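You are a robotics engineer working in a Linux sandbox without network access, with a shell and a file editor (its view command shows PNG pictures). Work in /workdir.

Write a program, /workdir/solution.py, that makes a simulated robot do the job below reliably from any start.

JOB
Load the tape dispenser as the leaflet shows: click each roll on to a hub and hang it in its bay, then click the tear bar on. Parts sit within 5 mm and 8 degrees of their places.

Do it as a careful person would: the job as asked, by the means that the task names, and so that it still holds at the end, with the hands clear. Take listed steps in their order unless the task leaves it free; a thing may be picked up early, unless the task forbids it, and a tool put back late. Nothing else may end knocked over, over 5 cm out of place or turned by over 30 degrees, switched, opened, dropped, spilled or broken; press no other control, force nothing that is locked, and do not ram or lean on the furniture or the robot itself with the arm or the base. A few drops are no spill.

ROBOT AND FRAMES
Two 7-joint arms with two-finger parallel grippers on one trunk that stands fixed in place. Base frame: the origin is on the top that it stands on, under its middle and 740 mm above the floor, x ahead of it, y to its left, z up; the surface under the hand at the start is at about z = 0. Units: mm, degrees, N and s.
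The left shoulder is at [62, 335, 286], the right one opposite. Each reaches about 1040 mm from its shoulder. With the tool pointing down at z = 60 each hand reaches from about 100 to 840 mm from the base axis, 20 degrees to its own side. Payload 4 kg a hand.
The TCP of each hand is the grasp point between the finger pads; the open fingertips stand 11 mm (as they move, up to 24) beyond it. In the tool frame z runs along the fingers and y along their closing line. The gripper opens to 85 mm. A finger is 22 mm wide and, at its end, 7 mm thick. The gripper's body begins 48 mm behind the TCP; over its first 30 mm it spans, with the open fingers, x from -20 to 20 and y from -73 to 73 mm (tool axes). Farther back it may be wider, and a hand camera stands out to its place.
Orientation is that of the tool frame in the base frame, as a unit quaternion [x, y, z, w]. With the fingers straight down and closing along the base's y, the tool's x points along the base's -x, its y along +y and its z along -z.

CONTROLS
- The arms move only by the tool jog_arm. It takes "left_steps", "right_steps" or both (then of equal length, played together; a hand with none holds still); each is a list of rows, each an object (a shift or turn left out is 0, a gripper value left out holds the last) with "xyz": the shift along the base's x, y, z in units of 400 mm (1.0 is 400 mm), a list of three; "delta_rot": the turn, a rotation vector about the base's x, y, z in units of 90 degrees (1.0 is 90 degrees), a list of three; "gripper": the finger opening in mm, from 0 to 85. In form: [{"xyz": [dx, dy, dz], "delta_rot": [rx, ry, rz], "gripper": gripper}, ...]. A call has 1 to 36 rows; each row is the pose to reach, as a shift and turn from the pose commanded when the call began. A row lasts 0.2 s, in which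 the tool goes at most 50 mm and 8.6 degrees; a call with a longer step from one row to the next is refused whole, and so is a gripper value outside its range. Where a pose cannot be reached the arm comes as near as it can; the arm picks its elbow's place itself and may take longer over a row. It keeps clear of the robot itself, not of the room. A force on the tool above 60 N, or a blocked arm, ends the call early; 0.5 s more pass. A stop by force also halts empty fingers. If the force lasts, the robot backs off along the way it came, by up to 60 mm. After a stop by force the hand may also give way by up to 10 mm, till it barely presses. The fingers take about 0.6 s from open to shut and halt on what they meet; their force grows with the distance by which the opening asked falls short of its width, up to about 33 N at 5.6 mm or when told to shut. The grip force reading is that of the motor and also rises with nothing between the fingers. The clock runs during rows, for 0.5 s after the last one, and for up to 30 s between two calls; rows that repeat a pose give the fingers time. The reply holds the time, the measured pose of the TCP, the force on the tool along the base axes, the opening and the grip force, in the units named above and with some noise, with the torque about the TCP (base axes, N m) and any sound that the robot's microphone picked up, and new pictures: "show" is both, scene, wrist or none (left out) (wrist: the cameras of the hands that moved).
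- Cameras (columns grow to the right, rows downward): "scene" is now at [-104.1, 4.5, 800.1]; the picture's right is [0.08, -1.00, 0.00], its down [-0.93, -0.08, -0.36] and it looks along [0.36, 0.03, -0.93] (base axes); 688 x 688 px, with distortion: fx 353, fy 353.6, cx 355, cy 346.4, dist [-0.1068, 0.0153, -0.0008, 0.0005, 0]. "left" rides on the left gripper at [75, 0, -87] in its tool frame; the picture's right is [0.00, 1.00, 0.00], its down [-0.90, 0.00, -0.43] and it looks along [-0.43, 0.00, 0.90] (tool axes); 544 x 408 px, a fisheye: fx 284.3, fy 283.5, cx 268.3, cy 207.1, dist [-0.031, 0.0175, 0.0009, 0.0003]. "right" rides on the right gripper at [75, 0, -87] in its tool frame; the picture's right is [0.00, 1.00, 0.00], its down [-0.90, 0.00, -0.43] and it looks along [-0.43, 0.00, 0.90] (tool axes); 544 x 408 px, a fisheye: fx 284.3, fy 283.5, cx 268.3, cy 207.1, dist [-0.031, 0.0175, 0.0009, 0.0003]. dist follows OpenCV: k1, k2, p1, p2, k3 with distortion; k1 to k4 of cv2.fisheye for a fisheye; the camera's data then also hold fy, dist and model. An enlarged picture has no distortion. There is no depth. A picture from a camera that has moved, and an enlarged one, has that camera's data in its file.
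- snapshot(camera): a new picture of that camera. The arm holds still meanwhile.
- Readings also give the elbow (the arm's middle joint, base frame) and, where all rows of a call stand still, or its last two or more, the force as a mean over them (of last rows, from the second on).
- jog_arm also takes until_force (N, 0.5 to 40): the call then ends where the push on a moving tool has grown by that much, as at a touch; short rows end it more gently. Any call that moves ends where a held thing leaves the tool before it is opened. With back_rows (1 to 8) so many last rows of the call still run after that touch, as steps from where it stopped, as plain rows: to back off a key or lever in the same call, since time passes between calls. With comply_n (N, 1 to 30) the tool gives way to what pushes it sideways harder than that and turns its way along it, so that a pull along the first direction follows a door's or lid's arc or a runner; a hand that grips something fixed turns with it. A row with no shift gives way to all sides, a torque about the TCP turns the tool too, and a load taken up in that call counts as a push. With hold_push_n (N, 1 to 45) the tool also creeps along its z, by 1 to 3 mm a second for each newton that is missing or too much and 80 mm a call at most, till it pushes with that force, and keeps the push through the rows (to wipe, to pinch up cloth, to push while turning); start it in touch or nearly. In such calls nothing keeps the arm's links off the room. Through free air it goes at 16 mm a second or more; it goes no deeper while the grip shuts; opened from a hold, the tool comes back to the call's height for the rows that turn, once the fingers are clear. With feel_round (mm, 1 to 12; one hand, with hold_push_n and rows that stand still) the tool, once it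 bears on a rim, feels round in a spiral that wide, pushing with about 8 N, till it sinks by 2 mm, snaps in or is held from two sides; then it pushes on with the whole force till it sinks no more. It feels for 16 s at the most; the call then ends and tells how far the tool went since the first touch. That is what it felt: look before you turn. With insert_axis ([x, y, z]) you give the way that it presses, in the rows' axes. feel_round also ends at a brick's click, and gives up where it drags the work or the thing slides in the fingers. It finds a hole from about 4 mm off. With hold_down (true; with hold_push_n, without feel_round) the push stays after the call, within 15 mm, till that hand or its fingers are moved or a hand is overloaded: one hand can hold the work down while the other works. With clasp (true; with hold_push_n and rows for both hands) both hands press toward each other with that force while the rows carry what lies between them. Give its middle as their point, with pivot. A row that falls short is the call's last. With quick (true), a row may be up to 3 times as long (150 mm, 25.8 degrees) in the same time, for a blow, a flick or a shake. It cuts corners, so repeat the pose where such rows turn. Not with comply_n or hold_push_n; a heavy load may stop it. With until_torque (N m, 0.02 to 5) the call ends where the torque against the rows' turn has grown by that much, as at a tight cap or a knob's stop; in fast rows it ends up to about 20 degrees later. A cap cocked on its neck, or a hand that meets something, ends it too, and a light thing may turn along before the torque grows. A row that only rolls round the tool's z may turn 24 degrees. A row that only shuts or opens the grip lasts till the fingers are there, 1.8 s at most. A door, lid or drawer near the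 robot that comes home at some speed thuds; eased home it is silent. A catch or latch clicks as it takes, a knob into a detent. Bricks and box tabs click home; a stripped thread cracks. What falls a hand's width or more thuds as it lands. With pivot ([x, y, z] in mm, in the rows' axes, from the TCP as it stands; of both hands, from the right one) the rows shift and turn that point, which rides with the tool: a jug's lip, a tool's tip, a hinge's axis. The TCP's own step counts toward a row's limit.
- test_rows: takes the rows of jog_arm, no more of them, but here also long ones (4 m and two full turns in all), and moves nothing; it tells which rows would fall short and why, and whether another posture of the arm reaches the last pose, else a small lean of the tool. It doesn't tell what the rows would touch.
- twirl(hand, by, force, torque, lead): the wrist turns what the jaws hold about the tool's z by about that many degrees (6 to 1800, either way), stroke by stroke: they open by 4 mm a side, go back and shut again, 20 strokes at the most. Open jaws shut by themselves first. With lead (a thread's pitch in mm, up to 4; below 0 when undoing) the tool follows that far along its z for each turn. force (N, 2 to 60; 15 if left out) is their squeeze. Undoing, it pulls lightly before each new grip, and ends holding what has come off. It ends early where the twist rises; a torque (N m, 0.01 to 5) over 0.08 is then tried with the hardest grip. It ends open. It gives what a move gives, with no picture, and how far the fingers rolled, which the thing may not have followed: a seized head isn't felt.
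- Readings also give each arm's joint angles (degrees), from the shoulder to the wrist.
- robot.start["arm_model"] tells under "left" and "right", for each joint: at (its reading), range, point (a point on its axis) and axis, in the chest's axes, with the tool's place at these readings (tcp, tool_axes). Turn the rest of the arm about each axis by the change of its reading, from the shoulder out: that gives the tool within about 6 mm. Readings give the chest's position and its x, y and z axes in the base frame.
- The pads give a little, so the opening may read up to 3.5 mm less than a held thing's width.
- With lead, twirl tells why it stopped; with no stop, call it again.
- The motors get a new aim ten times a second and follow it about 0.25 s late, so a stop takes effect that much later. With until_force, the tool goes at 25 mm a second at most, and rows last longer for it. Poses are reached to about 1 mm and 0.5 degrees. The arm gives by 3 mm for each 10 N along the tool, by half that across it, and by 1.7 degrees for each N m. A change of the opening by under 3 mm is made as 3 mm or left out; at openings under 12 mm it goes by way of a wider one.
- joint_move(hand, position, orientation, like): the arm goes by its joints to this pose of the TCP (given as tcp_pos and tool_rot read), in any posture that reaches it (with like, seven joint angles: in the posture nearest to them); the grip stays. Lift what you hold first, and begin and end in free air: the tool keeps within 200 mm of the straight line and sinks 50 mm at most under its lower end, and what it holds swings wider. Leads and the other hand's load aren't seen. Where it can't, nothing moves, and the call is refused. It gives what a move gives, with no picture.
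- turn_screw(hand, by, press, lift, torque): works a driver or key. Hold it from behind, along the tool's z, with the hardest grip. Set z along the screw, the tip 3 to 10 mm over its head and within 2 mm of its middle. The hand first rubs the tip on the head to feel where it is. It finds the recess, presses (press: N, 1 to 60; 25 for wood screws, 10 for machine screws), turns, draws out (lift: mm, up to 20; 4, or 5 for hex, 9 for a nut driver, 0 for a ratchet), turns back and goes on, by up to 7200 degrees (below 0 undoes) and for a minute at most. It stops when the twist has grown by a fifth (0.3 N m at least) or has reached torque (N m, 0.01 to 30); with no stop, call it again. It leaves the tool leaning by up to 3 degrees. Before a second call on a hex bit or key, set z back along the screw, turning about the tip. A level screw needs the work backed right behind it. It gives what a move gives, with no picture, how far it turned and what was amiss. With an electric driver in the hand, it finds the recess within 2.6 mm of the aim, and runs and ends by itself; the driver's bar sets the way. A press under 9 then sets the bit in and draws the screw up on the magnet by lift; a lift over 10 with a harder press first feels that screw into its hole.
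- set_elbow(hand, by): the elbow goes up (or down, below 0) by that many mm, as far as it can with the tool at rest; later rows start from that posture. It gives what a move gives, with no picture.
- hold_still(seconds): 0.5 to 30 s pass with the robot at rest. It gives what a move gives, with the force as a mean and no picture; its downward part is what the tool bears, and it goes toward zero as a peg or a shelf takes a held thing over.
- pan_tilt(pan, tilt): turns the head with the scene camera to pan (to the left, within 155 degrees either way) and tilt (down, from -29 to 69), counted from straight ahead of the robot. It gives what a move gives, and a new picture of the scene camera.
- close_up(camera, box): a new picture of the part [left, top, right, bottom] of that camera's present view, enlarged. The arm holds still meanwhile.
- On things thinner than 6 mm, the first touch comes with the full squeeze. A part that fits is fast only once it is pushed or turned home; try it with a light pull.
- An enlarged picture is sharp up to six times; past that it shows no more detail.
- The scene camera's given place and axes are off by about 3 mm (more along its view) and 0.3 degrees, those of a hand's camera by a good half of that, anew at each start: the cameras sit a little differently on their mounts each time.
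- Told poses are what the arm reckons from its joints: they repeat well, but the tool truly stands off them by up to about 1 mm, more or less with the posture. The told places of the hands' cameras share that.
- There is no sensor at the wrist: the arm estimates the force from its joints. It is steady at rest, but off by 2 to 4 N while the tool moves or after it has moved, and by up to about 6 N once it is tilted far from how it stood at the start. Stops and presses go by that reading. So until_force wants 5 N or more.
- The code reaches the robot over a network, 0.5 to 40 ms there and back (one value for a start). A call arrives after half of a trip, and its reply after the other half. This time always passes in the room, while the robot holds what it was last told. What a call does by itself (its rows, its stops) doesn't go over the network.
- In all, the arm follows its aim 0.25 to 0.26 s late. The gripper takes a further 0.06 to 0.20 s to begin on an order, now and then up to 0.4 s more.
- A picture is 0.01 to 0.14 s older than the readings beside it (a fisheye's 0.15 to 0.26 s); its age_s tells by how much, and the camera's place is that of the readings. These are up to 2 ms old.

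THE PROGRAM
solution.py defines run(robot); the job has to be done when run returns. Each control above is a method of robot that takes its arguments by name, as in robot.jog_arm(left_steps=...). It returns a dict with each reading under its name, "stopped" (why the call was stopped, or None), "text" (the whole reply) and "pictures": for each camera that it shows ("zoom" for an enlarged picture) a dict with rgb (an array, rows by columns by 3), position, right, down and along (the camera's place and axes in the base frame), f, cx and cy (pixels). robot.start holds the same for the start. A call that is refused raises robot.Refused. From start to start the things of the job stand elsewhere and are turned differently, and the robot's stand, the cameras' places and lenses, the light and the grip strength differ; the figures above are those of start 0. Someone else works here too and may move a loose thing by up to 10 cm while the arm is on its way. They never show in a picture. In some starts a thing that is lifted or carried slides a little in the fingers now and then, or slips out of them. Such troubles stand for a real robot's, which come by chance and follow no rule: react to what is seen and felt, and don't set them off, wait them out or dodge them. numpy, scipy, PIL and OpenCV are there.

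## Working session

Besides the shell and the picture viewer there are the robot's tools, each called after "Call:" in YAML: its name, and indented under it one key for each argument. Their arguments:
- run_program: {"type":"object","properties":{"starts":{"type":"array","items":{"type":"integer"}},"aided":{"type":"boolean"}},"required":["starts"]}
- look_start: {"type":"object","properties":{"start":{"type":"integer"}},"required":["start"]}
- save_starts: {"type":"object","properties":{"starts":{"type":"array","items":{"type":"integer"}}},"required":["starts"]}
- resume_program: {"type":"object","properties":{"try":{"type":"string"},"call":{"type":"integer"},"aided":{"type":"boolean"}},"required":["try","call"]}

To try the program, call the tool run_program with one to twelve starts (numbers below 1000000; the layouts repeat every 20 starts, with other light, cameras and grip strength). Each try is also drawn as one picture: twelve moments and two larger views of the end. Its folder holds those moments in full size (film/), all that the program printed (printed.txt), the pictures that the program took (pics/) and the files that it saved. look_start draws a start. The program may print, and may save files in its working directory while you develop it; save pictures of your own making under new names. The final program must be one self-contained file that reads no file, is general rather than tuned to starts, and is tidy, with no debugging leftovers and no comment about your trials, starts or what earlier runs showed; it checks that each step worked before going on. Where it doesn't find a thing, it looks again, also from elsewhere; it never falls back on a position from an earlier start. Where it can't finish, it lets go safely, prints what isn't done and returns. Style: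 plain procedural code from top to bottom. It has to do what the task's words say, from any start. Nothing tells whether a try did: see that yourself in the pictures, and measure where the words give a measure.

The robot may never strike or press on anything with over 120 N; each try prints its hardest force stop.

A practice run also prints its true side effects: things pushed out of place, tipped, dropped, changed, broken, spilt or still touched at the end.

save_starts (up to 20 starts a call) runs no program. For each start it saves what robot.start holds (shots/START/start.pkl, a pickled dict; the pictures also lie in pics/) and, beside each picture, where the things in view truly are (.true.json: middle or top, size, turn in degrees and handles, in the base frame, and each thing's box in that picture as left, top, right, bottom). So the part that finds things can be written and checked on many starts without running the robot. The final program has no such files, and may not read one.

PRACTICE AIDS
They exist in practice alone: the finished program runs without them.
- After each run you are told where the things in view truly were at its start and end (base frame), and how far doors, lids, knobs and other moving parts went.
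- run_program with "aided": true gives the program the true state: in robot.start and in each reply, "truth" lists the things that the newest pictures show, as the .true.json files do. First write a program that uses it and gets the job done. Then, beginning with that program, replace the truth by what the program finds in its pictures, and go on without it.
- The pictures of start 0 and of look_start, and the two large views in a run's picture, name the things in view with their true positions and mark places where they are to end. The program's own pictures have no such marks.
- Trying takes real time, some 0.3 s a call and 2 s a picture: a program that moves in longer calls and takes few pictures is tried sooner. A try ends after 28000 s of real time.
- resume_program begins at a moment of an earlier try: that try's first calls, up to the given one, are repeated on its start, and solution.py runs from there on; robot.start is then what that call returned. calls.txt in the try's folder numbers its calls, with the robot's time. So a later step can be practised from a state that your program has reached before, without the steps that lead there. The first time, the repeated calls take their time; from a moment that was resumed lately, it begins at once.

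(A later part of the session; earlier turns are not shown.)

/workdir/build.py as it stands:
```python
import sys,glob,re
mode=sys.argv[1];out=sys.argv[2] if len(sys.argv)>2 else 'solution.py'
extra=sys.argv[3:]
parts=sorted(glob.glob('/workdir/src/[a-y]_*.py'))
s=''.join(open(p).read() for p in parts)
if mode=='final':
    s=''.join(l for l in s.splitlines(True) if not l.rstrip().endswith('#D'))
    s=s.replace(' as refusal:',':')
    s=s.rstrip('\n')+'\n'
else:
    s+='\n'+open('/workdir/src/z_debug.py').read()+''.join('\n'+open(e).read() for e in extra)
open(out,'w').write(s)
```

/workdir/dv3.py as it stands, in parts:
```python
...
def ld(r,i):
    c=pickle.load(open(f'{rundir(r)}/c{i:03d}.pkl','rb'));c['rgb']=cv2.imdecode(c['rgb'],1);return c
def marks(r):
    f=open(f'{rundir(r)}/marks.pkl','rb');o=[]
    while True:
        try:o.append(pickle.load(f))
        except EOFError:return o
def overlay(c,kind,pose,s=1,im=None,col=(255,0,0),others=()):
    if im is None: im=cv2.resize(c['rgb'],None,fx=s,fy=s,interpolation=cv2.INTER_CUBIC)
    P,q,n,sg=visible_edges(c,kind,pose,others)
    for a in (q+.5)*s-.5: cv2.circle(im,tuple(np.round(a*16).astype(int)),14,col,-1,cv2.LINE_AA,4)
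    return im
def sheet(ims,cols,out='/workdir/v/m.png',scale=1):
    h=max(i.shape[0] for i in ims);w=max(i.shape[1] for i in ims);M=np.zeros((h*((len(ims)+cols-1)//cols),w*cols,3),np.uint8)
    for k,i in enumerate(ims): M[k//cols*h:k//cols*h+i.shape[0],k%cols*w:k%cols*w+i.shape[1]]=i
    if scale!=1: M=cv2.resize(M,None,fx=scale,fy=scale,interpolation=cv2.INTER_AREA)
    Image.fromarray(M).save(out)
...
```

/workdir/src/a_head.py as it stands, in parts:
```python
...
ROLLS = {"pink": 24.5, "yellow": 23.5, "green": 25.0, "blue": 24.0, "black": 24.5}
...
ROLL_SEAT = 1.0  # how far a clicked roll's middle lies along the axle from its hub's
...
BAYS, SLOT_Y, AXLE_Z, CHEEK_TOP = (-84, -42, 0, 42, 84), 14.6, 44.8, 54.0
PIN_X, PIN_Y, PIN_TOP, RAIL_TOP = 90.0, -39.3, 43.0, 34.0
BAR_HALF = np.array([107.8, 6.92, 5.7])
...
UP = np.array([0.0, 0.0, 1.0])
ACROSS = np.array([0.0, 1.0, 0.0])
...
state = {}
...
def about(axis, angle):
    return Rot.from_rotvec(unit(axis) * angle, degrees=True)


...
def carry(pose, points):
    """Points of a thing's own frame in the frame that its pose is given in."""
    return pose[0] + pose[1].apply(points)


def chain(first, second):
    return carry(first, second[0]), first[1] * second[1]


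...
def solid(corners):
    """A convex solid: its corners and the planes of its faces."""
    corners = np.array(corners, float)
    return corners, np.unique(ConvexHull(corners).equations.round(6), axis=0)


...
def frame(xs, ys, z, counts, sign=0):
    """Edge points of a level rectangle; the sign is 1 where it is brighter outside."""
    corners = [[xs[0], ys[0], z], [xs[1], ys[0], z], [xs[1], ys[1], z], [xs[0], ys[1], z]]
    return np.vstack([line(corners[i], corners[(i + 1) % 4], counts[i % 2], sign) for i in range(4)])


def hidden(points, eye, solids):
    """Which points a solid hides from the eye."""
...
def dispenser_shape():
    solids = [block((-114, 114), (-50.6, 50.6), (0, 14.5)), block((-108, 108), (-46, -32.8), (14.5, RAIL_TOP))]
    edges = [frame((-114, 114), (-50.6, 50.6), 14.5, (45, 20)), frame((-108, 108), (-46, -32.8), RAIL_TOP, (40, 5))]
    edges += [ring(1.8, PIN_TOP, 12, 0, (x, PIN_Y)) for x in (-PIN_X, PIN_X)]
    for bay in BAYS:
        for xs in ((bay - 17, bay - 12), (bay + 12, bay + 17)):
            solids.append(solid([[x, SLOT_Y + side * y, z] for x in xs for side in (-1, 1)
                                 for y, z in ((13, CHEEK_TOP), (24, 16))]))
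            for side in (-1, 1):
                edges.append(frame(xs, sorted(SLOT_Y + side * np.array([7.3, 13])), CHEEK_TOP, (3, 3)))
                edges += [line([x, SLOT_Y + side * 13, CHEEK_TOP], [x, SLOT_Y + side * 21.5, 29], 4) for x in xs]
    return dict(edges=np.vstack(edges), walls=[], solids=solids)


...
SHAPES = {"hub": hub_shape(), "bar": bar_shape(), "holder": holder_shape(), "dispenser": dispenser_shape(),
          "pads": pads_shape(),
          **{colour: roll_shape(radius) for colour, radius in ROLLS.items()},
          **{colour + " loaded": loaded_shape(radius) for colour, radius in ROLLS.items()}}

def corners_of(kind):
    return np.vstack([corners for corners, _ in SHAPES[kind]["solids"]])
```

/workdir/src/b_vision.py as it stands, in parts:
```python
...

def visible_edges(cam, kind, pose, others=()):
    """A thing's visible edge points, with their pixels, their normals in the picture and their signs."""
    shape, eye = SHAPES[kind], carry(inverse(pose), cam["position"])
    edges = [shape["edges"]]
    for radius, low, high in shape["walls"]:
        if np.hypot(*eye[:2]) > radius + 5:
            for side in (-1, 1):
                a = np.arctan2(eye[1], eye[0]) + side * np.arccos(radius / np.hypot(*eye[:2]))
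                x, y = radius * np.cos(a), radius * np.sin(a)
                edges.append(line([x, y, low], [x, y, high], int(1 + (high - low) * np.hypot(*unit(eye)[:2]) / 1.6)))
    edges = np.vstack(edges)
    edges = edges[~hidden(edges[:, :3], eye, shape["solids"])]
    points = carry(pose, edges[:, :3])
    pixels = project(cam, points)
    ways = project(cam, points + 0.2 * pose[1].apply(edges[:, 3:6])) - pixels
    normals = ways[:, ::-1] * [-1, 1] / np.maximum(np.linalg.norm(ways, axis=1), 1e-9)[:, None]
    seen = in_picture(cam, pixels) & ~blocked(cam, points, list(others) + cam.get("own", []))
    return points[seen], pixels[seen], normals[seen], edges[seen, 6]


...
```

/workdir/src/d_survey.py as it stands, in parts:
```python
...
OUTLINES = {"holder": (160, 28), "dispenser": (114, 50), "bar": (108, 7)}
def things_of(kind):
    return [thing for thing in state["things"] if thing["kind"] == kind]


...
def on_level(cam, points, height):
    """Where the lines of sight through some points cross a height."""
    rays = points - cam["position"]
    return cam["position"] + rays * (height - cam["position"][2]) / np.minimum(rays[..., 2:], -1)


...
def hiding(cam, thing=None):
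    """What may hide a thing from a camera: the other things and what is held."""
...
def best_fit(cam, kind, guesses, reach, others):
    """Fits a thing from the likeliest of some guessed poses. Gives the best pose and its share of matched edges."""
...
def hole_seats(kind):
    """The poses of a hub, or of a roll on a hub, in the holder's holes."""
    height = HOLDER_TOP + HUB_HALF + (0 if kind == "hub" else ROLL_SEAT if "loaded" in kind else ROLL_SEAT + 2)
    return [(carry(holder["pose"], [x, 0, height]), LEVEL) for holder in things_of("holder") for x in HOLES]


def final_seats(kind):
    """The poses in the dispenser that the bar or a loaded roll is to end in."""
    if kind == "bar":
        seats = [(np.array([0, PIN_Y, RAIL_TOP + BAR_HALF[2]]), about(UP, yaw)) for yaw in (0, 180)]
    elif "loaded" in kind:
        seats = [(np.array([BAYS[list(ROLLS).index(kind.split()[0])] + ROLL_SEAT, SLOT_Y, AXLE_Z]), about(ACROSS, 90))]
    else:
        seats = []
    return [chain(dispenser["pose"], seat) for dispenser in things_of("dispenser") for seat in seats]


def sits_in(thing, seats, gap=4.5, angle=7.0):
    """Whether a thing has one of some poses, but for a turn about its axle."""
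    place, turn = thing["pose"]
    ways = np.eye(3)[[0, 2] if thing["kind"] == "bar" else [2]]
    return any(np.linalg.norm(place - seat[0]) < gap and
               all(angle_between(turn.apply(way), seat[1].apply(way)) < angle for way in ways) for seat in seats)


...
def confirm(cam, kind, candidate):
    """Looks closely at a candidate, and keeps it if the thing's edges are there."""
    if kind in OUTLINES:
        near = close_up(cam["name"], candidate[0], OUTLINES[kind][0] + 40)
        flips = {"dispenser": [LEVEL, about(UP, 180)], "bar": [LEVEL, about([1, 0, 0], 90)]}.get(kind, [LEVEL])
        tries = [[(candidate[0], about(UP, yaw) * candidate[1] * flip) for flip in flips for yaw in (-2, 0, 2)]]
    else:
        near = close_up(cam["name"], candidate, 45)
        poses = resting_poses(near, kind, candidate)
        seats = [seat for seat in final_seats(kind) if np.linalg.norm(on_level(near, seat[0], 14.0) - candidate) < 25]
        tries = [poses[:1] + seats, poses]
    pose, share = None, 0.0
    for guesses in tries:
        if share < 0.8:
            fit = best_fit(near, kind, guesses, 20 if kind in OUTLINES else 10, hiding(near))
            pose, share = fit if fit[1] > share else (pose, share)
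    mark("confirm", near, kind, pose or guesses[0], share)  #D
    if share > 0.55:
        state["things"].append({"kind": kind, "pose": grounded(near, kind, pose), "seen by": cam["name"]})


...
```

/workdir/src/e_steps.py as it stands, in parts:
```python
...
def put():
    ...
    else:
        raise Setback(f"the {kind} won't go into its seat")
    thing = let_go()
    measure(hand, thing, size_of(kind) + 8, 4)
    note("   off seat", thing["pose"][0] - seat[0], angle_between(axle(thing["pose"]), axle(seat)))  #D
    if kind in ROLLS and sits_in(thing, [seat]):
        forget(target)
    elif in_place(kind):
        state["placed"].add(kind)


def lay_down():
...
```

View /workdir/v/m.png

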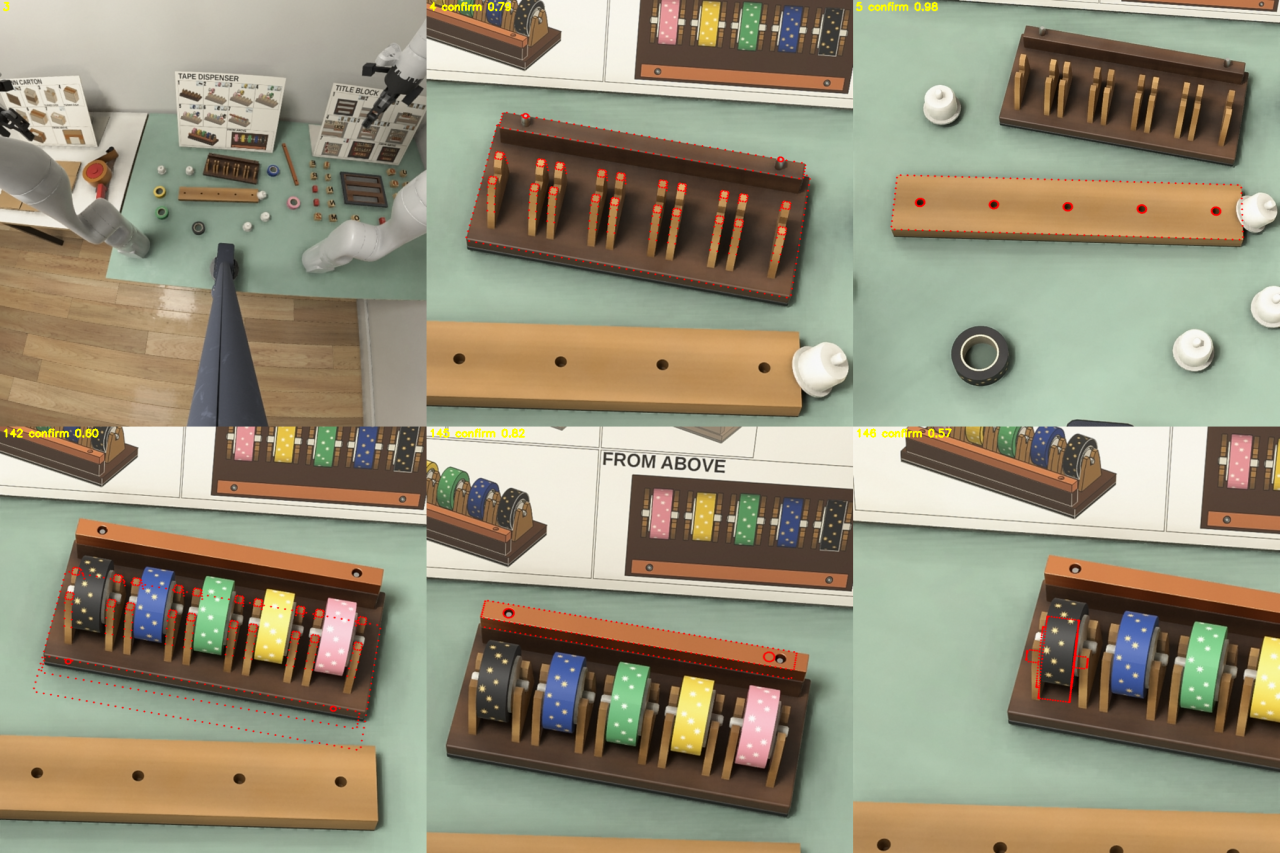

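```bash
cd /workdir && python3 - <<'EOF'
p='src/b_vision.py';s=open(p).read()
s=s.replace('''    edges = edges[~hidden(edges[:, :3], eye, shape["solids"])]
''','''    edges = edges[~hidden(edges[:, :3], eye, shape["solids"] + (cargo() if kind == "dispenser" else []))]
''')
s=s.replace('''def visible_edges(''','''def cargo():
    """The solids of the parts that were placed in the dispenser, in its frame."""
    return [part for kind in state["placed"] for part in SEATED_SOLIDS[kind]]


def visible_edges(''')
open(p,'w').write(s)
p='src/a_head.py';s=open(p).read()
s=s.replace('''

def corners_of(''','''
# The poses in the dispenser that the parts are to end in.
SEATS = {"bar": [(np.array([0, PIN_Y, RAIL_TOP + BAR_HALF[2]]), about(UP, yaw)) for yaw in (0, 180)],
         **{colour + " loaded": [(np.array([bay + ROLL_SEAT, SLOT_Y, AXLE_Z]), about(ACROSS, 90))]
            for colour, bay in zip(ROLLS, BAYS)}}
SEATED_SOLIDS = {kind: [solid(carry(seats[0], corners)) for corners, _ in SHAPES[kind]["solids"]]
                 for kind, seats in SEATS.items()}


def corners_of(''')
open(p,'w').write(s)
p='src/d_survey.py';s=open(p).read()
a=s.index('def final_seats(');b=s.index('def sits_in(')
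s=s[:a]+'''def final_seats(kind):
    """The poses that the bar or a loaded roll is to end in."""
    return [chain(dispenser["pose"], seat) for dispenser in things_of("dispenser") for seat in SEATS.get(kind, [])]


'''+s[b:]
s=s.replace('''        tries = [[(candidate[0], about(UP, yaw) * candidate[1] * flip) for flip in flips for yaw in (-2, 0, 2)]]
''','''        poses = [(candidate[0], about(UP, yaw) * candidate[1] * flip) for flip in flips for yaw in (-2, 0, 2)]
        if kind == "dispenser" and state["placed"]:
            poses = [pose for pose in poses if (pose[1] * state["heading"].inv()).magnitude() < np.pi / 2]
        tries = [poses]
''')
s=s.replace('''        seats = [seat for seat in final_seats(kind) if np.linalg.norm(on_level(near, seat[0], 14.0) - candidate) < 25]
''','''        seats = [seat for seat in final_seats(kind) + hole_seats(kind)
                 if np.linalg.norm(on_level(near, seat[0], 14.0) - candidate) < 25]
''')
s=s.replace('''fit = best_fit(near, kind, guesses, 20 if kind in OUTLINES else 10, hiding(near))''','''fit = best_fit(near, kind, guesses, 24 if kind in OUTLINES else 10, hiding(near))''')
open(p,'w').write(s)
p='src/e_steps.py';s=open(p).read()
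s=s.replace('''        state["placed"].add(kind)
''','''        state["placed"].add(kind)
        state["heading"] = target["pose"][1]
''')
open(p,'w').write(s)
EOF
cat > t1.py <<'EOF'
exec(open('dv3.py').read().split("if __name__")[0])
import time
for run,i,pl in (('015_start0',4,0),('015_start0',142,1),('015_start2',4,0),('015_start4',4,0)):
    c=ld(run,i);state.update(things=[],held=None,placed=set(SEATS) if pl else set())
    m=[m for m in marks(run) if m[0]==4][0][3]
    for flip in (0,180):
        for dy in (0,29,-29):
            t=time.time()
            g=[(carry(m,[0,dy,0]),about(UP,flip)*m[1])]
            p,s=best_fit(c,'dispenser',g,24,[])
            print(run,i,flip,dy,np.round(p[0]-m[0],1),round(s,2),round(time.time()-t,1))
EOF
python3 t1.py
```

```text
015_start0 4 0 0 [ 0.   0.  -0.1] 0.79 0.1
015_start0 4 0 29 [-6.8  0.8 -0.4] 0.43 0.1
015_start0 4 0 -29 [ 0.1  0.  -0.2] 0.8 0.1
015_start0 4 180 0 [-28.5   3.5  -0. ] 0.66 0.1
015_start0 4 180 29 [-28.6   3.5   0.1] 0.65 0.1
015_start0 4 180 -29 [ 3.  -0.3 -0.4] 0.17 0.1
015_start0 142 0 0 [5.  2.4 0.4] 0.78 0.1
015_start0 142 0 29 [-1.8  3.3 -0.1] 0.46 0.1
015_start0 142 0 -29 [5.1 2.4 0.3] 0.78 0.1
015_start0 142 180 0 [-23.6   5.9   0.5] 0.7 0.1
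015_start0 142 180 29 [-23.7   5.9   0.5] 0.7 0.1
015_start0 142 180 -29 [2.3 2.8 0.1] 0.27 0.1
015_start2 4 0 0 [-0.2 -0.1  0.4] 0.8 0.1
015_start2 4 0 29 [3.5 0.3 0.3] 0.31 0.1
015_start2 4 0 -29 [-5.4 -0.6 -0.5] 0.44 0.1
015_start2 4 180 0 [23.4  2.5 -0.8] 0.47 0.1
015_start2 4 180 29 [28.2  2.9  0.3] 0.67 0.1
015_start2 4 180 -29 [-8.1 -0.8 -0.6] 0.23 0.1
015_start4 4 0 0 [-0.  -0.   0.1] 0.79 0.1
015_start4 4 0 29 [ 3.5 -0.4  0. ] 0.37 0.1
015_start4 4 0 -29 [-5.1  0.5 -0.9] 0.43 0.1
015_start4 4 180 0 [23.4 -2.1 -1. ] 0.43 0.1
015_start4 4 180 29 [28.6 -2.7 -0.1] 0.65 0.1
015_start4 4 180 -29 [-4.4  0.5 -0.6] 0.25 0.1
```

```bash
cd /workdir && sed -i 's/edges = \[frame((-114, 114), (-50.6, 50.6), 14.5, (45, 20))/edges = [frame((-114, 114), (-50.6, 50.6), 14.5, (110, 30))/' src/a_head.py && python3 t1.py | awk '{print $1,$2,$3,$4,$(NF-1)}' | tr '\n' ';' && python3 build.py dev solution.py
```

```text
015_start0 4 0 0 0.72;015_start0 4 0 29 0.48;015_start0 4 0 -29 0.72;015_start0 4 180 0 0.36;015_start0 4 180 29 0.55;015_start0 4 180 -29 0.23;015_start0 142 0 0 0.67;015_start0 142 0 29 0.53;015_start0 142 0 -29 0.66;015_start0 142 180 0 0.61;015_start0 142 180 29 0.61;015_start0 142 180 -29 0.33;015_start2 4 0 0 0.74;015_start2 4 0 29 0.37;015_start2 4 0 -29 0.38;015_start2 4 180 0 0.46;015_start2 4 180 29 0.6;015_start2 4 180 -29 0.25;015_start4 4 0 0 0.74;015_start4 4 0 29 0.41;015_start4 4 0 -29 0.46;015_start4 4 180 0 0.34;015_start4 4 180 29 0.58;015_start4 4 180 -29 0.33;
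```

Call:
run_program:
  starts: [21,23,25,26,27,28,29,30,31,32]

```text
start 21: the program ran to its end; ended at 690 s after 521 calls; force stops 0; side effects: none; picture: runs/016_start21/film.png
truly, at the start (base frame, mm): tape dispenser middle [443.0, 139.0, 27.0], turned -90.0 degrees; tape hub middle [86.0, 184.0, 19.0], turned -6.0 degrees; tape hub middle [227.0, 279.0, 19.0], turned 163.0 degrees; tape hub middle [254.0, -60.0, 19.0], turned -109.0 degrees; tape hub middle [145.0, 175.0, 19.0], turned 97.0 degrees; tape hub middle [209.0, 204.0, 19.0], turned -4.0 degrees; pink starry tape roll middle [461.0, -53.0, 10.0], turned -145.0 degrees; yellow starry tape roll middle [195.0, 407.0, 10.0], turned 83.0 degrees; green starry tape roll middle [455.0, 408.0, 10.0], turned 101.0 degrees; blue starry tape roll middle [375.0, -91.0, 10.0], turned -87.0 degrees; black starry tape roll middle [306.0, 431.0, 10.0], turned 45.0 degrees; copper tear bar middle [353.0, -151.0, 6.0], turned -3.0 degrees; letter e block middle [479.0, -252.0, 12.0], turned -92.0 degrees; letter r block middle [417.0, -252.0, 12.0], turned -90.0 degrees; figure one block middle [479.0, -315.0, 12.0], turned -100.0 degrees; letter j block middle [417.0, -315.0, 12.0], turned -90.0 degrees
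truly, at the end (base frame, mm): tape dispenser middle [443.0, 139.0, 27.0], turned -90.0 degrees; tape hub middle [457.0, 55.0, 45.0], turned -180.0 degrees; tape hub middle [457.0, 223.0, 45.0], turned 0.0 degrees; tape hub middle [457.0, 139.0, 45.0], turned 0.0 degrees; tape hub middle [457.0, 96.0, 45.0], turned 180.0 degrees; tape hub middle [457.0, 182.0, 45.0], turned -180.0 degrees; pink starry tape roll middle [457.0, 222.0, 45.0], turned 0.0 degrees; yellow starry tape roll middle [457.0, 181.0, 45.0], turned 180.0 degrees; green starry tape roll middle [457.0, 138.0, 45.0], turned -180.0 degrees; blue starry tape roll middle [457.0, 95.0, 45.0], turned 0.0 degrees; black starry tape roll middle [457.0, 54.0, 45.0], turned -180.0 degrees; copper tear bar middle [403.0, 139.0, 40.0], turned -90.0 degrees; red tape gun middle [309.0, 651.0, 29.0], turned 10.0 degrees; type leaflet middle [624.0, -470.0, 133.0], turned -90.0 degrees; letter j block middle [417.0, -315.0, 12.0], turned -90.0 degrees; letter n block middle [355.0, -315.0, 12.0], turned -88.0 degrees
truly, parts that move: brown carton right wall turns from 90 (shut) to 0 (open) degrees: 2 at the start, 2 to 2 on the way, 2 at the end; brown carton right top flap turns from 90 (shut) to 0 (open) degrees: -0 at the start, -0 to -0 on the way, -0 at the end
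The dispenser is loaded.

start 23: the program ran to its end; ended at 635 s after 444 calls; force stops 0; side effects: none; picture: runs/016_start23/film.png
truly, at the start (base frame, mm): tape dispenser middle [419.0, 114.0, 27.0], turned -96.0 degrees; tape hub middle [165.0, 198.0, 19.0], turned 55.0 degrees; tape hub middle [466.0, 295.0, 19.0], turned 156.0 degrees; tape hub middle [489.0, -93.0, 19.0], turned -154.0 degrees; tape hub middle [176.0, -24.0, 19.0], turned 172.0 degrees; tape hub middle [330.0, -108.0, 19.0], turned 140.0 degrees; pink starry tape roll middle [154.0, 81.0, 10.0], turned 103.0 degrees; yellow starry tape roll middle [259.0, 406.0, 10.0], turned 85.0 degrees; green starry tape roll middle [379.0, 308.0, 10.0], turned -80.0 degrees; blue starry tape roll middle [520.0, -170.0, 10.0], turned -119.0 degrees; black starry tape roll middle [174.0, 309.0, 10.0], turned -93.0 degrees; copper tear bar middle [290.0, -185.0, 6.0], turned -169.0 degrees; tape leaflet middle [633.0, 133.0, 133.0], turned -90.0 degrees; letter e block middle [479.0, -252.0, 12.0], turned -92.0 degrees; letter r block middle [417.0, -252.0, 12.0], turned -90.0 degrees; figure one block middle [479.0, -315.0, 12.0], turned -100.0 degrees
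truly, at the end (base frame, mm): tape dispenser middle [419.0, 114.0, 27.0], turned -96.0 degrees; tape hub middle [164.0, 100.0, 19.0], turned -51.0 degrees; tape hub middle [466.0, 295.0, 19.0], turned 156.0 degrees; tape hub middle [489.0, -93.0, 19.0], turned -154.0 degrees; tape hub middle [424.0, 29.0, 45.0], turned 173.0 degrees; tape hub middle [330.0, -108.0, 19.0], turned 140.0 degrees; pink starry tape roll middle [424.0, 30.0, 45.0], turned -7.0 degrees; yellow starry tape roll middle [164.0, 100.0, 20.0], turned 60.0 degrees; green starry tape roll middle [379.0, 308.0, 10.0], turned -80.0 degrees; blue starry tape roll middle [520.0, -170.0, 10.0], turned -119.0 degrees; black starry tape roll middle [174.0, 309.0, 10.0], turned -93.0 degrees; copper tear bar middle [290.0, -185.0, 6.0], turned -169.0 degrees; red tape gun middle [309.0, 651.0, 29.0], turned 10.0 degrees; type leaflet middle [624.0, -470.0, 133.0], turned -90.0 degrees; letter j block middle [417.0, -315.0, 12.0], turned -90.0 degrees; letter n block middle [355.0, -315.0, 12.0], turned -88.0 degrees
truly, parts that move: brown carton right wall turns from 90 (shut) to 0 (open) degrees: 2 at the start, 2 to 2 on the way, 2 at the end; brown carton right top flap turns from 90 (shut) to 0 (open) degrees: -0 at the start, -0 to -0 on the way, -0 at the end
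Looking again, as the dispenser is not where it was.
Looking again, as the dispenser is not where it was.
Looking again, as the pink loaded had to be laid down.
Looking again, as the yellow is not where it was.
Looking again, as the dispenser is not where it was.
Looking again, as the dispenser is not where it was.
Looking again, as the yellow loaded had to be laid down.
Looking again, as the dispenser is not where it was.
Looking again, as the dispenser is not where it was.
Looking again, as the yellow loaded had to be laid down.
Looking again, as the dispenser is not where it was.
While clearing away: the yellow loaded had to be laid down.
Not done: yellow, green, blue, black, bar

start 25: the program ran to its end; ended at 744 s after 563 calls; force stops 0; side effects: none; picture: runs/016_start25/film.png
truly, at the start (base frame, mm): tape dispenser middle [426.0, 41.0, 27.0], turned -85.0 degrees; tape hub middle [258.0, 237.0, 19.0], turned -11.0 degrees; tape hub middle [179.0, 179.0, 19.0], turned -33.0 degrees; tape hub middle [262.0, 296.0, 19.0], turned -91.0 degrees; tape hub middle [414.0, -124.0, 19.0], turned -66.0 degrees; tape hub middle [344.0, -162.0, 19.0], turned -113.0 degrees; pink starry tape roll middle [114.0, 1.0, 10.0], turned 18.0 degrees; yellow starry tape roll middle [151.0, 104.0, 10.0], turned 159.0 degrees; green starry tape roll middle [473.0, 235.0, 10.0], turned 163.0 degrees; blue starry tape roll middle [479.0, -159.0, 10.0], turned 87.0 degrees; black starry tape roll middle [329.0, 230.0, 10.0], turned -60.0 degrees; copper tear bar middle [403.0, -264.0, 6.0], turned 32.0 degrees; tape leaflet middle [624.0, 20.0, 133.0], turned -90.0 degrees; hub holder middle [265.0, 20.0, 8.0], turned -90.0 degrees; letter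 e block middle [479.0, -352.0, 12.0], turned -92.0 degrees; letter r block middle [417.0, -352.0, 12.0], turned -90.0 degrees
truly, at the end (base frame, mm): tape dispenser middle [426.0, 41.0, 27.0], turned -85.0 degrees; tape hub middle [434.0, 127.0, 45.0], turned -175.0 degrees; tape hub middle [437.0, 85.0, 45.0], turned -175.0 degrees; tape hub middle [440.0, 42.0, 45.0], turned -175.0 degrees; tape hub middle [447.0, -41.0, 45.0], turned -175.0 degrees; tape hub middle [444.0, 1.0, 45.0], turned 5.0 degrees; pink starry tape roll middle [434.0, 126.0, 45.0], turned -175.0 degrees; yellow starry tape roll middle [437.0, 84.0, 45.0], turned 5.0 degrees; green starry tape roll middle [440.0, 41.0, 45.0], turned 5.0 degrees; blue starry tape roll middle [444.0, 0.0, 45.0], turned -175.0 degrees; black starry tape roll middle [447.0, -42.0, 45.0], turned -175.0 degrees; copper tear bar middle [387.0, 38.0, 40.0], turned -85.0 degrees; red tape gun middle [309.0, 551.0, 29.0], turned 10.0 degrees; letter j block middle [417.0, -415.0, 12.0], turned -90.0 degrees; letter r block middle [417.0, -352.0, 12.0], turned -90.0 degrees; letter n block middle [355.0, -415.0, 12.0], turned -88.0 degrees
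truly, parts that move: brown carton right wall turns from 90 (shut) to 0 (open) degrees: 2 at the start, 2 to 2 on the way, 2 at the end; brown carton back wall turns from 90 (shut) to 0 (open) degrees: 178 at the start, 178 to 178 on the way, 178 at the end; brown carton back bottom flap turns from 90 (shut) to 0 (open) degrees: 0 at the start, 0 to 0 on the way, 0 at the end
Looking again, as the hub is not to be seen.
The dispenser is loaded.

start 26: the program ran to its end; ended at 855 s after 596 calls; force stops 0; side effects: none; picture: runs/016_start26/film.png
truly, at the start (base frame, mm): tape dispenser middle [448.0, 153.0, 27.0], turned -88.0 degrees; tape hub middle [162.0, 198.0, 19.0], turned 139.0 degrees; tape hub middle [441.0, 325.0, 19.0], turned 0.0 degrees; tape hub middle [190.0, 82.0, 19.0], turned -154.0 degrees; tape hub middle [223.0, 281.0, 19.0], turned 14.0 degrees; tape hub middle [261.0, -125.0, 19.0], turned -173.0 degrees; pink starry tape roll middle [105.0, 60.0, 10.0], turned 116.0 degrees; yellow starry tape roll middle [179.0, 434.0, 10.0], turned 89.0 degrees; green starry tape roll middle [510.0, 445.0, 10.0], turned -98.0 degrees; blue starry tape roll middle [364.0, -12.0, 10.0], turned -153.0 degrees; black starry tape roll middle [402.0, 412.0, 10.0], turned 150.0 degrees; copper tear bar middle [372.0, -70.0, 6.0], turned 0.0 degrees; red line lock middle [355.0, -202.0, 10.0], turned -90.0 degrees; letter r block middle [417.0, -202.0, 12.0], turned -90.0 degrees; red line lock middle [293.0, -202.0, 10.0], turned -90.0 degrees; letter e block middle [479.0, -202.0, 12.0], turned -92.0 degrees
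truly, at the end (base frame, mm): tape dispenser middle [448.0, 153.0, 27.0], turned -88.0 degrees; tape hub middle [462.0, 155.0, 45.0], turned -177.0 degrees; tape hub middle [465.0, 70.0, 45.0], turned 3.0 degrees; tape hub middle [461.0, 196.0, 45.0], turned 2.0 degrees; tape hub middle [458.0, 238.0, 45.0], turned 3.0 degrees; tape hub middle [464.0, 112.0, 45.0], turned 3.0 degrees; pink starry tape roll middle [458.0, 237.0, 45.0], turned -177.0 degrees; yellow starry tape roll middle [461.0, 195.0, 45.0], turned 3.0 degrees; green starry tape roll middle [462.0, 154.0, 45.0], turned -177.0 degrees; blue starry tape roll middle [464.0, 111.0, 45.0], turned 3.0 degrees; black starry tape roll middle [465.0, 69.0, 45.0], turned -177.0 degrees; copper tear bar middle [372.0, -70.0, 6.0], turned 0.0 degrees; type leaflet middle [624.0, -420.0, 133.0], turned -90.0 degrees; red tape gun middle [309.0, 701.0, 29.0], turned 10.0 degrees; iron type frame middle [375.0, -420.0, 9.0], turned -90.0 degrees; letter j block middle [417.0, -265.0, 12.0], turned -90.0 degrees
Looking again, as no hand can get there.
Looking again, as no hand can get there.
Looking again, as no hand can get there.
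Looking again, as no hand can get there.
Looking again, as no hand can get there.
Looking again, as no hand can get there.
Looking again, as no hand can get there.
Looking again, as no hand can get there.
Looking again, as no hand can get there.
Not done: blue, bar

start 27: the program ran to its end; ended at 782 s after 583 calls; force stops 0; side effects: none; picture: runs/016_start27/film.png
truly, at the start (base frame, mm): tape dispenser middle [395.0, 48.0, 27.0], turned -86.0 degrees; tape hub middle [191.0, 25.0, 19.0], turned -71.0 degrees; tape hub middle [437.0, 334.0, 19.0], turned 167.0 degrees; tape hub middle [145.0, 131.0, 19.0], turned 163.0 degrees; tape hub middle [273.0, -169.0, 19.0], turned -19.0 degrees; tape hub middle [355.0, -174.0, 19.0], turned 109.0 degrees; pink starry tape roll middle [450.0, -162.0, 10.0], turned 64.0 degrees; yellow starry tape roll middle [285.0, 233.0, 10.0], turned -174.0 degrees; green starry tape roll middle [206.0, 233.0, 10.0], turned -121.0 degrees; blue starry tape roll middle [126.0, -130.0, 10.0], turned -126.0 degrees; black starry tape roll middle [284.0, 382.0, 10.0], turned 85.0 degrees; copper tear bar middle [251.0, -233.0, 6.0], turned 4.0 degrees; tape leaflet middle [608.0, -80.0, 133.0], turned -88.0 degrees; letter r block middle [417.0, -352.0, 12.0], turned -90.0 degrees; letter e block middle [479.0, -352.0, 12.0], turned -92.0 degrees; red line lock middle [355.0, -352.0, 10.0], turned -90.0 degrees
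truly, at the end (base frame, mm): tape dispenser middle [395.0, 48.0, 27.0], turned -86.0 degrees; tape hub middle [409.0, 50.0, 45.0], turned -176.0 degrees; tape hub middle [413.0, -35.0, 45.0], turned 4.0 degrees; tape hub middle [412.0, 7.0, 45.0], turned 4.0 degrees; tape hub middle [403.0, 133.0, 45.0], turned 3.0 degrees; tape hub middle [406.0, 91.0, 45.0], turned 4.0 degrees; pink starry tape roll middle [403.0, 132.0, 45.0], turned 3.0 degrees; yellow starry tape roll middle [406.0, 90.0, 45.0], turned -176.0 degrees; green starry tape roll middle [409.0, 49.0, 45.0], turned -176.0 degrees; blue starry tape roll middle [412.0, 6.0, 45.0], turned -176.0 degrees; black starry tape roll middle [414.0, -36.0, 45.0], turned 4.0 degrees; copper tear bar middle [355.0, 46.0, 40.0], turned 94.0 degrees; red tape gun middle [309.0, 551.0, 29.0], turned 10.0 degrees; letter j block middle [417.0, -415.0, 12.0], turned -90.0 degrees; letter r block middle [417.0, -352.0, 12.0], turned -90.0 degrees; letter n block middle [355.0, -415.0, 12.0], turned -88.0 degrees
truly, parts that move: brown carton back wall turns from 90 (shut) to 0 (open) degrees: 178 at the start, 178 to 178 on the way, 178 at the end; brown carton back bottom flap turns from 90 (shut) to 0 (open) degrees: 0 at the start, 0 to 0 on the way, 0 at the end; brown carton right top flap turns from 90 (shut) to 0 (open) degrees: -0 at the start, -0 to -0 on the way, -0 at the end
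Looking again, as no hand can get there.
Looking again, as no hand can get there.
The dispenser is loaded.

start 28: the program ran to its end; ended at 447 s after 333 calls; force stops 0; side effects: none; picture: runs/016_start28/film.png
truly, at the start (base frame, mm): tape dispenser middle [385.0, 76.0, 27.0], turned -92.0 degrees; tape hub middle [281.0, 136.0, 19.0], turned 176.0 degrees; tape hub middle [253.0, 360.0, 19.0], turned 13.0 degrees; tape hub middle [192.0, -159.0, 19.0], turned -128.0 degrees; tape hub middle [133.0, -84.0, 19.0], turned -173.0 degrees; tape hub middle [273.0, -132.0, 19.0], turned 117.0 degrees; pink starry tape roll middle [287.0, -52.0, 10.0], turned -93.0 degrees; yellow starry tape roll middle [91.0, 172.0, 10.0], turned 164.0 degrees; green starry tape roll middle [421.0, 370.0, 10.0], turned -64.0 degrees; blue starry tape roll middle [126.0, 13.0, 10.0], turned -45.0 degrees; black starry tape roll middle [358.0, 287.0, 10.0], turned -32.0 degrees; copper tear bar middle [311.0, -163.0, 6.0], turned 31.0 degrees; tape leaflet middle [569.0, 102.0, 133.0], turned -94.0 degrees; letter e block middle [429.0, -252.0, 12.0], turned -92.0 degrees; letter r block middle [367.0, -252.0, 12.0], turned -90.0 degrees; figure one block middle [429.0, -315.0, 12.0], turned -100.0 degrees
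truly, at the end (base frame, mm): tape dispenser middle [385.0, 76.0, 27.0], turned -92.0 degrees; tape hub middle [397.0, -8.0, 45.0], turned 179.0 degrees; tape hub middle [253.0, 360.0, 19.0], turned 13.0 degrees; tape hub middle [192.0, -159.0, 19.0], turned -128.0 degrees; tape hub middle [331.0, 398.0, 19.0], turned -69.0 degrees; tape hub middle [273.0, -132.0, 19.0], turned 117.0 degrees; pink starry tape roll middle [397.0, -7.0, 45.0], turned 178.0 degrees; yellow starry tape roll middle [331.0, 398.0, 20.0], turned -136.0 degrees; green starry tape roll middle [421.0, 370.0, 10.0], turned -64.0 degrees; blue starry tape roll middle [126.0, 13.0, 10.0], turned -45.0 degrees; black starry tape roll middle [358.0, 287.0, 10.0], turned -32.0 degrees; copper tear bar middle [311.0, -163.0, 6.0], turned 31.0 degrees; type leaflet middle [574.0, -470.0, 133.0], turned -90.0 degrees; red tape gun middle [259.0, 651.0, 29.0], turned 10.0 degrees; figure one block middle [429.0, -315.0, 12.0], turned -100.0 degrees; letter j block middle [367.0, -315.0, 12.0], turned -90.0 degrees
truly, parts that move: brown carton right wall turns from 90 (shut) to 0 (open) degrees: 2 at the start, 2 to 2 on the way, 2 at the end
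Looking again, as the dispenser is not where it was.
Looking again, as the dispenser is not where it was.
Looking again, as the yellow loaded had to be laid down.
Looking again, as no hand can get there.
Looking again, as no hand can get there.
Looking again, as the pink loaded is not where it was.
Looking again, as no hand can get there.
Looking again, as the pink loaded is not where it was.
Not done: pink, yellow, green, blue, black, bar

start 29: the program ran to its end; ended at 725 s after 538 calls; force stops 0; side effects: none; picture: runs/016_start29/film.png
truly, at the start (base frame, mm): tape dispenser middle [379.0, 118.0, 27.0], turned -101.0 degrees; tape hub middle [137.0, 423.0, 19.0], turned 121.0 degrees; tape hub middle [269.0, 268.0, 18.0], turned -73.0 degrees; tape hub middle [210.0, -141.0, 19.0], turned -174.0 degrees; tape hub middle [238.0, 398.0, 19.0], turned 106.0 degrees; tape hub middle [416.0, -134.0, 19.0], turned -89.0 degrees; pink starry tape roll middle [312.0, -139.0, 10.0], turned -18.0 degrees; yellow starry tape roll middle [324.0, 478.0, 10.0], turned 101.0 degrees; green starry tape roll middle [97.0, 210.0, 10.0], turned 10.0 degrees; blue starry tape roll middle [119.0, -16.0, 10.0], turned 149.0 degrees; black starry tape roll middle [113.0, 81.0, 10.0], turned 69.0 degrees; copper tear bar middle [313.0, -48.0, 6.0], turned -3.0 degrees; figure one block middle [429.0, -265.0, 12.0], turned -100.0 degrees; type leaflet middle [574.0, -420.0, 133.0], turned -90.0 degrees; tape leaflet middle [573.0, 138.0, 133.0], turned -88.0 degrees; letter e block middle [429.0, -202.0, 12.0], turned -92.0 degrees
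truly, at the end (base frame, mm): tape dispenser middle [379.0, 118.0, 27.0], turned -101.0 degrees; tape hub middle [393.0, 116.0, 45.0], turned -11.0 degrees; tape hub middle [408.0, 198.0, 45.0], turned -11.0 degrees; tape hub middle [385.0, 73.0, 45.0], turned -11.0 degrees; tape hub middle [400.0, 156.0, 45.0], turned 169.0 degrees; tape hub middle [377.0, 33.0, 45.0], turned 169.0 degrees; pink starry tape roll middle [408.0, 197.0, 45.0], turned -11.0 degrees; yellow starry tape roll middle [400.0, 155.0, 45.0], turned 169.0 degrees; green starry tape roll middle [392.0, 114.0, 45.0], turned 169.0 degrees; blue starry tape roll middle [384.0, 72.0, 45.0], turned -11.0 degrees; black starry tape roll middle [376.0, 32.0, 45.0], turned -11.0 degrees; copper tear bar middle [339.0, 125.0, 40.0], turned 79.0 degrees; type leaflet middle [574.0, -420.0, 133.0], turned -90.0 degrees; red tape gun middle [259.0, 701.0, 29.0], turned 10.0 degrees; iron type frame middle [325.0, -420.0, 9.0], turned -90.0 degrees; figure one block middle [429.0, -265.0, 12.0], turned -100.0 degrees
The dispenser is loaded.

start 30: the program ran to its end; ended at 870 s after 634 calls; force stops 0; side effects: none; picture: runs/016_start30/film.png
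truly, at the start (base frame, mm): tape dispenser middle [412.0, 320.0, 27.0], turned -91.0 degrees; tape hub middle [142.0, 415.0, 19.0], turned 18.0 degrees; tape hub middle [230.0, 555.0, 19.0], turned 158.0 degrees; tape hub middle [311.0, 509.0, 19.0], turned 48.0 degrees; tape hub middle [203.0, 52.0, 19.0], turned -61.0 degrees; tape hub middle [224.0, 352.0, 18.0], turned 100.0 degrees; pink starry tape roll middle [397.0, 136.0, 10.0], turned -62.0 degrees; yellow starry tape roll middle [135.0, 583.0, 10.0], turned 75.0 degrees; green starry tape roll middle [386.0, 642.0, 10.0], turned -110.0 degrees; blue starry tape roll middle [163.0, 231.0, 10.0], turned 93.0 degrees; black starry tape roll middle [382.0, 523.0, 10.0], turned 169.0 degrees; copper tear bar middle [419.0, 52.0, 6.0], turned 4.0 degrees; red line lock middle [355.0, -52.0, 10.0], turned -90.0 degrees; letter r block middle [417.0, -52.0, 12.0], turned -90.0 degrees; red line lock middle [293.0, -52.0, 10.0], turned -90.0 degrees; letter e block middle [479.0, -52.0, 12.0], turned -92.0 degrees
truly, at the end (base frame, mm): tape dispenser middle [412.0, 320.0, 27.0], turned -91.0 degrees; tape hub middle [142.0, 415.0, 19.0], turned 18.0 degrees; tape hub middle [230.0, 555.0, 19.0], turned 158.0 degrees; tape hub middle [425.0, 277.0, 45.0], turned 179.0 degrees; tape hub middle [369.0, 128.0, 19.0], turned 16.0 degrees; tape hub middle [425.0, 234.0, 45.0], turned 0.0 degrees; pink starry tape roll middle [425.0, 236.0, 45.0], turned 180.0 degrees; yellow starry tape roll middle [425.0, 278.0, 45.0], turned 0.0 degrees; green starry tape roll middle [369.0, 128.0, 20.0], turned 105.0 degrees; blue starry tape roll middle [163.0, 231.0, 10.0], turned 93.0 degrees; black starry tape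 roll middle [382.0, 523.0, 10.0], turned 169.0 degrees; copper tear bar middle [419.0, 52.0, 6.0], turned 4.0 degrees; type leaflet middle [624.0, -270.0, 133.0], turned -90.0 degrees; iron type frame middle [375.0, -270.0, 9.0], turned -90.0 degrees; red tape gun middle [309.0, 851.0, 29.0], turned 10.0 degrees; letter o block middle [235.0, -210.0, 12.0], turned -85.0 degrees
Looking again, as the dispenser is not where it was.
Looking again, as the dispenser is not where it was.
Looking again, as the yellow loaded had to be laid down.
Looking again, as the dispenser is not where it was.
Looking again, as the dispenser is not where it was.
Looking again, as the green loaded had to be laid down.
Looking again, as the dispenser is not where it was.
Looking again, as the dispenser is not where it was.
Looking again, as the green loaded had to be laid down.
Looking again, as the dispenser is not where it was.
Looking again, as the dispenser is not where it was.
While clearing away: the green loaded had to be laid down.
Not done: green, blue, black, bar

start 31: the program ran to its end; ended at 867 s after 598 calls; force stops 0; side effects: none; picture: runs/016_start31/film.png
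truly, at the start (base frame, mm): tape dispenser middle [385.0, 197.0, 27.0], turned -88.0 degrees; tape hub middle [220.0, 483.0, 19.0], turned 11.0 degrees; tape hub middle [168.0, 422.0, 18.0], turned -6.0 degrees; tape hub middle [110.0, 152.0, 19.0], turned 137.0 degrees; tape hub middle [125.0, 27.0, 19.0], turned -90.0 degrees; tape hub middle [211.0, 48.0, 19.0], turned -150.0 degrees; pink starry tape roll middle [285.0, 151.0, 10.0], turned -169.0 degrees; yellow starry tape roll middle [315.0, 460.0, 10.0], turned -121.0 degrees; green starry tape roll middle [78.0, 440.0, 10.0], turned -156.0 degrees; blue starry tape roll middle [245.0, -39.0, 10.0], turned -134.0 degrees; black starry tape roll middle [402.0, 471.0, 10.0], turned 107.0 degrees; copper tear bar middle [319.0, 32.0, 6.0], turned 7.0 degrees; letter r block middle [367.0, -102.0, 12.0], turned -90.0 degrees; letter e block middle [429.0, -102.0, 12.0], turned -92.0 degrees; red line lock middle [305.0, -102.0, 10.0], turned -90.0 degrees; tape leaflet middle [565.0, 193.0, 133.0], turned -87.0 degrees
truly, at the end (base frame, mm): tape dispenser middle [385.0, 197.0, 27.0], turned -88.0 degrees; tape hub middle [402.0, 113.0, 45.0], turned 2.0 degrees; tape hub middle [397.0, 282.0, 45.0], turned 2.0 degrees; tape hub middle [399.0, 197.0, 45.0], turned -178.0 degrees; tape hub middle [400.0, 155.0, 45.0], turned 2.0 degrees; tape hub middle [398.0, 240.0, 45.0], turned 2.0 degrees; pink starry tape roll middle [397.0, 281.0, 45.0], turned 2.0 degrees; yellow starry tape roll middle [398.0, 239.0, 45.0], turned 2.0 degrees; green starry tape roll middle [399.0, 196.0, 45.0], turned -178.0 degrees; blue starry tape roll middle [400.0, 154.0, 45.0], turned 2.0 degrees; black starry tape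 roll middle [402.0, 112.0, 45.0], turned 2.0 degrees; copper tear bar middle [345.0, 196.0, 40.0], turned 92.0 degrees; type leaflet middle [574.0, -320.0, 133.0], turned -90.0 degrees; iron type frame middle [325.0, -320.0, 9.0], turned -90.0 degrees; red tape gun middle [259.0, 801.0, 29.0], turned 10.0 degrees; figure one block middle [429.0, -165.0, 12.0], turned -100.0 degrees
Looking again, as the dispenser is not where it was.
Looking again, as no hand can get there.
The dispenser is loaded.

start 32: the program ran to its end; ended at 844 s after 625 calls; force stops 0; side effects: none; picture: runs/016_start32/film.png
truly, at the start (base frame, mm): tape dispenser middle [449.0, 15.0, 27.0], turned -90.0 degrees; tape hub middle [249.0, 249.0, 19.0], turned 3.0 degrees; tape hub middle [356.0, 264.0, 19.0], turned 45.0 degrees; tape hub middle [358.0, -10.0, 19.0], turned 172.0 degrees; tape hub middle [347.0, -155.0, 19.0], turned 47.0 degrees; tape hub middle [484.0, -261.0, 19.0], turned 63.0 degrees; pink starry tape roll middle [425.0, -184.0, 10.0], turned 109.0 degrees; yellow starry tape roll middle [350.0, 143.0, 10.0], turned 148.0 degrees; green starry tape roll middle [349.0, 65.0, 10.0], turned -74.0 degrees; blue starry tape roll middle [153.0, -13.0, 10.0], turned 91.0 degrees; black starry tape roll middle [143.0, 178.0, 10.0], turned -110.0 degrees; copper tear bar middle [206.0, -261.0, 6.0], turned -2.0 degrees; letter e block middle [479.0, -352.0, 12.0], turned -92.0 degrees; letter r block middle [417.0, -352.0, 12.0], turned -90.0 degrees; tape leaflet middle [632.0, 5.0, 133.0], turned -89.0 degrees; figure one block middle [479.0, -415.0, 12.0], turned -100.0 degrees
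truly, at the end (base frame, mm): tape dispenser middle [449.0, 15.0, 27.0], turned -90.0 degrees; tape hub middle [463.0, 57.0, 45.0], turned 0.0 degrees; tape hub middle [463.0, -28.0, 45.0], turned 180.0 degrees; tape hub middle [463.0, 15.0, 45.0], turned -180.0 degrees; tape hub middle [463.0, 99.0, 45.0], turned 0.0 degrees; tape hub middle [362.0, -157.0, 19.0], turned -86.0 degrees; pink starry tape roll middle [463.0, 98.0, 45.0], turned 180.0 degrees; yellow starry tape roll middle [463.0, 56.0, 45.0], turned -180.0 degrees; green starry tape roll middle [463.0, 14.0, 45.0], turned 0.0 degrees; blue starry tape roll middle [463.0, -29.0, 45.0], turned 180.0 degrees; black starry tape roll middle [362.0, -157.0, 20.0], turned 26.0 degrees; copper tear bar middle [206.0, -261.0, 6.0], turned -2.0 degrees; red tape gun middle [309.0, 551.0, 29.0], turned 10.0 degrees; letter j block middle [417.0, -415.0, 12.0], turned -90.0 degrees; letter r block middle [417.0, -352.0, 12.0], turned -90.0 degrees; letter n block middle [355.0, -415.0, 12.0], turned -88.0 degrees
truly, parts that move: brown carton back wall turns from 90 (shut) to 0 (open) degrees: 178 at the start, 178 to 178 on the way, 178 at the end; brown carton back bottom flap turns from 90 (shut) to 0 (open) degrees: 0 at the start, 0 to 0 on the way, 0 at the end
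Looking again, as the black loaded won't go into its seat.
Looking again, as the dispenser is not where it was.
Looking again, as the black loaded had to be laid down.
Looking again, as the dispenser is not where it was.
Looking again, as the dispenser is not where it was.
Looking again, as the black loaded had to be laid down.
Looking again, as no hand can get there.
Looking again, as the dispenser is not where it was.
While clearing away: the black loaded had to be laid down.
Not done: black, bar
```

```bash
cd /workdir && for r in runs/016*; do echo $r $(grep -E "SEE .* dispenser" $r/log.txt | awk '{print $2":"substr($3,1,1)":"$(NF-2)":"$NF}' | head -12); done; cat > t2.py <<'EOF'
exec(open('dv3.py').read().split("if __name__")[0])
state.update(things=[],held=None,placed=set())
ims=[]
for run,k in (('016_start23',0),('016_start28',0),('016_start30',0),('016_start23',1),('016_start32',-2),('016_start31',3)):
    m=[m for m in marks(run) if m[2]=='dispenser'][k];c=ld(run,m[0]);ims.append(overlay(c,'dispenser',m[3]))
sheet(ims,3,scale=.75)
EOF
python3 t2.py
```

```text
runs/016_start21 4:c:-89.7:0.75 36:l:-89.7:0.75 57:l:-89.6:0.76 77:l:-89.7:0.75 97:l:-89.8:0.71 117:l:-89.8:0.73 123:l:-90.0:0.87 129:c:-89.7:0.67
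runs/016_start23 4:c:83.9:0.71 35:l:83.5:0.52 37:c:83.9:0.72 49:l:83.5:0.54 51:c:83.9:0.72 64:c:83.9:0.72 80:l:83.5:0.6 91:c:83.9:0.7 115:l:83.5:0.5 117:c:83.9:0.71 128:l:83.5:0.52 130:c:83.9:0.71
runs/016_start25 4:c:-85.5:0.74 42:l:-85.3:0.71 62:l:-85.2:0.72 82:l:-85.3:0.73 86:c:-85.4:0.68 127:l:-85.4:0.7 147:l:-85.3:0.79 153:l:-85.6:0.69 159:c:-85.4:0.63
runs/016_start26 4:c:-87.8:0.75 36:l:-87.3:0.79 38:l:-87.3:0.78 40:l:-87.3:0.74 60:l:-87.4:0.69 80:l:-87.4:0.79 100:l:-87.4:0.78 120:l:-87.4:0.81 125:c:-87.8:0.63 135:c:-87.8:0.64 145:c:-87.8:0.64 155:c:-87.8:0.64
runs/016_start27 4:c:-86.2:0.75 25:c:-86.2:0.75 57:l:-86.2:0.72 78:l:-86.2:0.7 82:c:-86.2:0.71 117:l:-86.3:0.67 137:l:-86.3:0.7 157:l:-86.3:0.73 163:l:-86.5:0.83 169:c:-86.2:0.61
runs/016_start28 4:c:88.5:0.79 36:l:88.5:0.59 56:l:88.4:0.54 58:c:88.5:0.35 59:c:88.4:0.6 70:l:88.4:0.5 72:c:88.6:0.38 73:c:88.4:0.62 85:c:88.5:0.38 86:c:88.4:0.6 100:c:88.5:0.37 101:c:88.4:0.61
runs/016_start29 4:c:-101.2:0.76 41:l:-100.8:0.81 61:l:-100.9:0.68 81:l:-100.8:0.82 101:l:-101.1:0.67 121:l:-100.9:0.8 127:l:-101.2:0.66 133:c:-101.3:0.63
runs/016_start30 4:c:88.9:0.74 41:l:89.3:0.58 61:l:89.3:0.54 63:c:88.8:0.71 81:l:89.4:0.54 83:c:88.8:0.71 102:c:88.8:0.7 123:l:89.4:0.56 143:l:89.3:0.5 145:c:88.9:0.69 163:l:89.3:0.48 165:c:88.8:0.65
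runs/016_start31 4:c:91.2:0.77 42:l:91.5:0.54 44:c:-88.8:0.77 62:l:-88.4:0.82 82:l:-88.1:0.73 102:l:-88.1:0.74 122:l:-88.2:0.72 126:c:-88.7:0.69 162:l:-88.2:0.8 168:l:-88.3:0.77 174:c:-88.7:0.62
runs/016_start32 4:c:-89.9:0.74 35:l:-90.0:0.82 55:l:-90.1:0.78 75:l:-90.1:0.75 95:l:-90.1:0.72 115:l:-90.2:0.56 117:l:-90.1:0.58 119:l:-90.2:0.56 122:c:-89.9:0.67 130:l:-90.2:0.47 132:c:-89.9:0.67 141:c:-89.9:0.67
```

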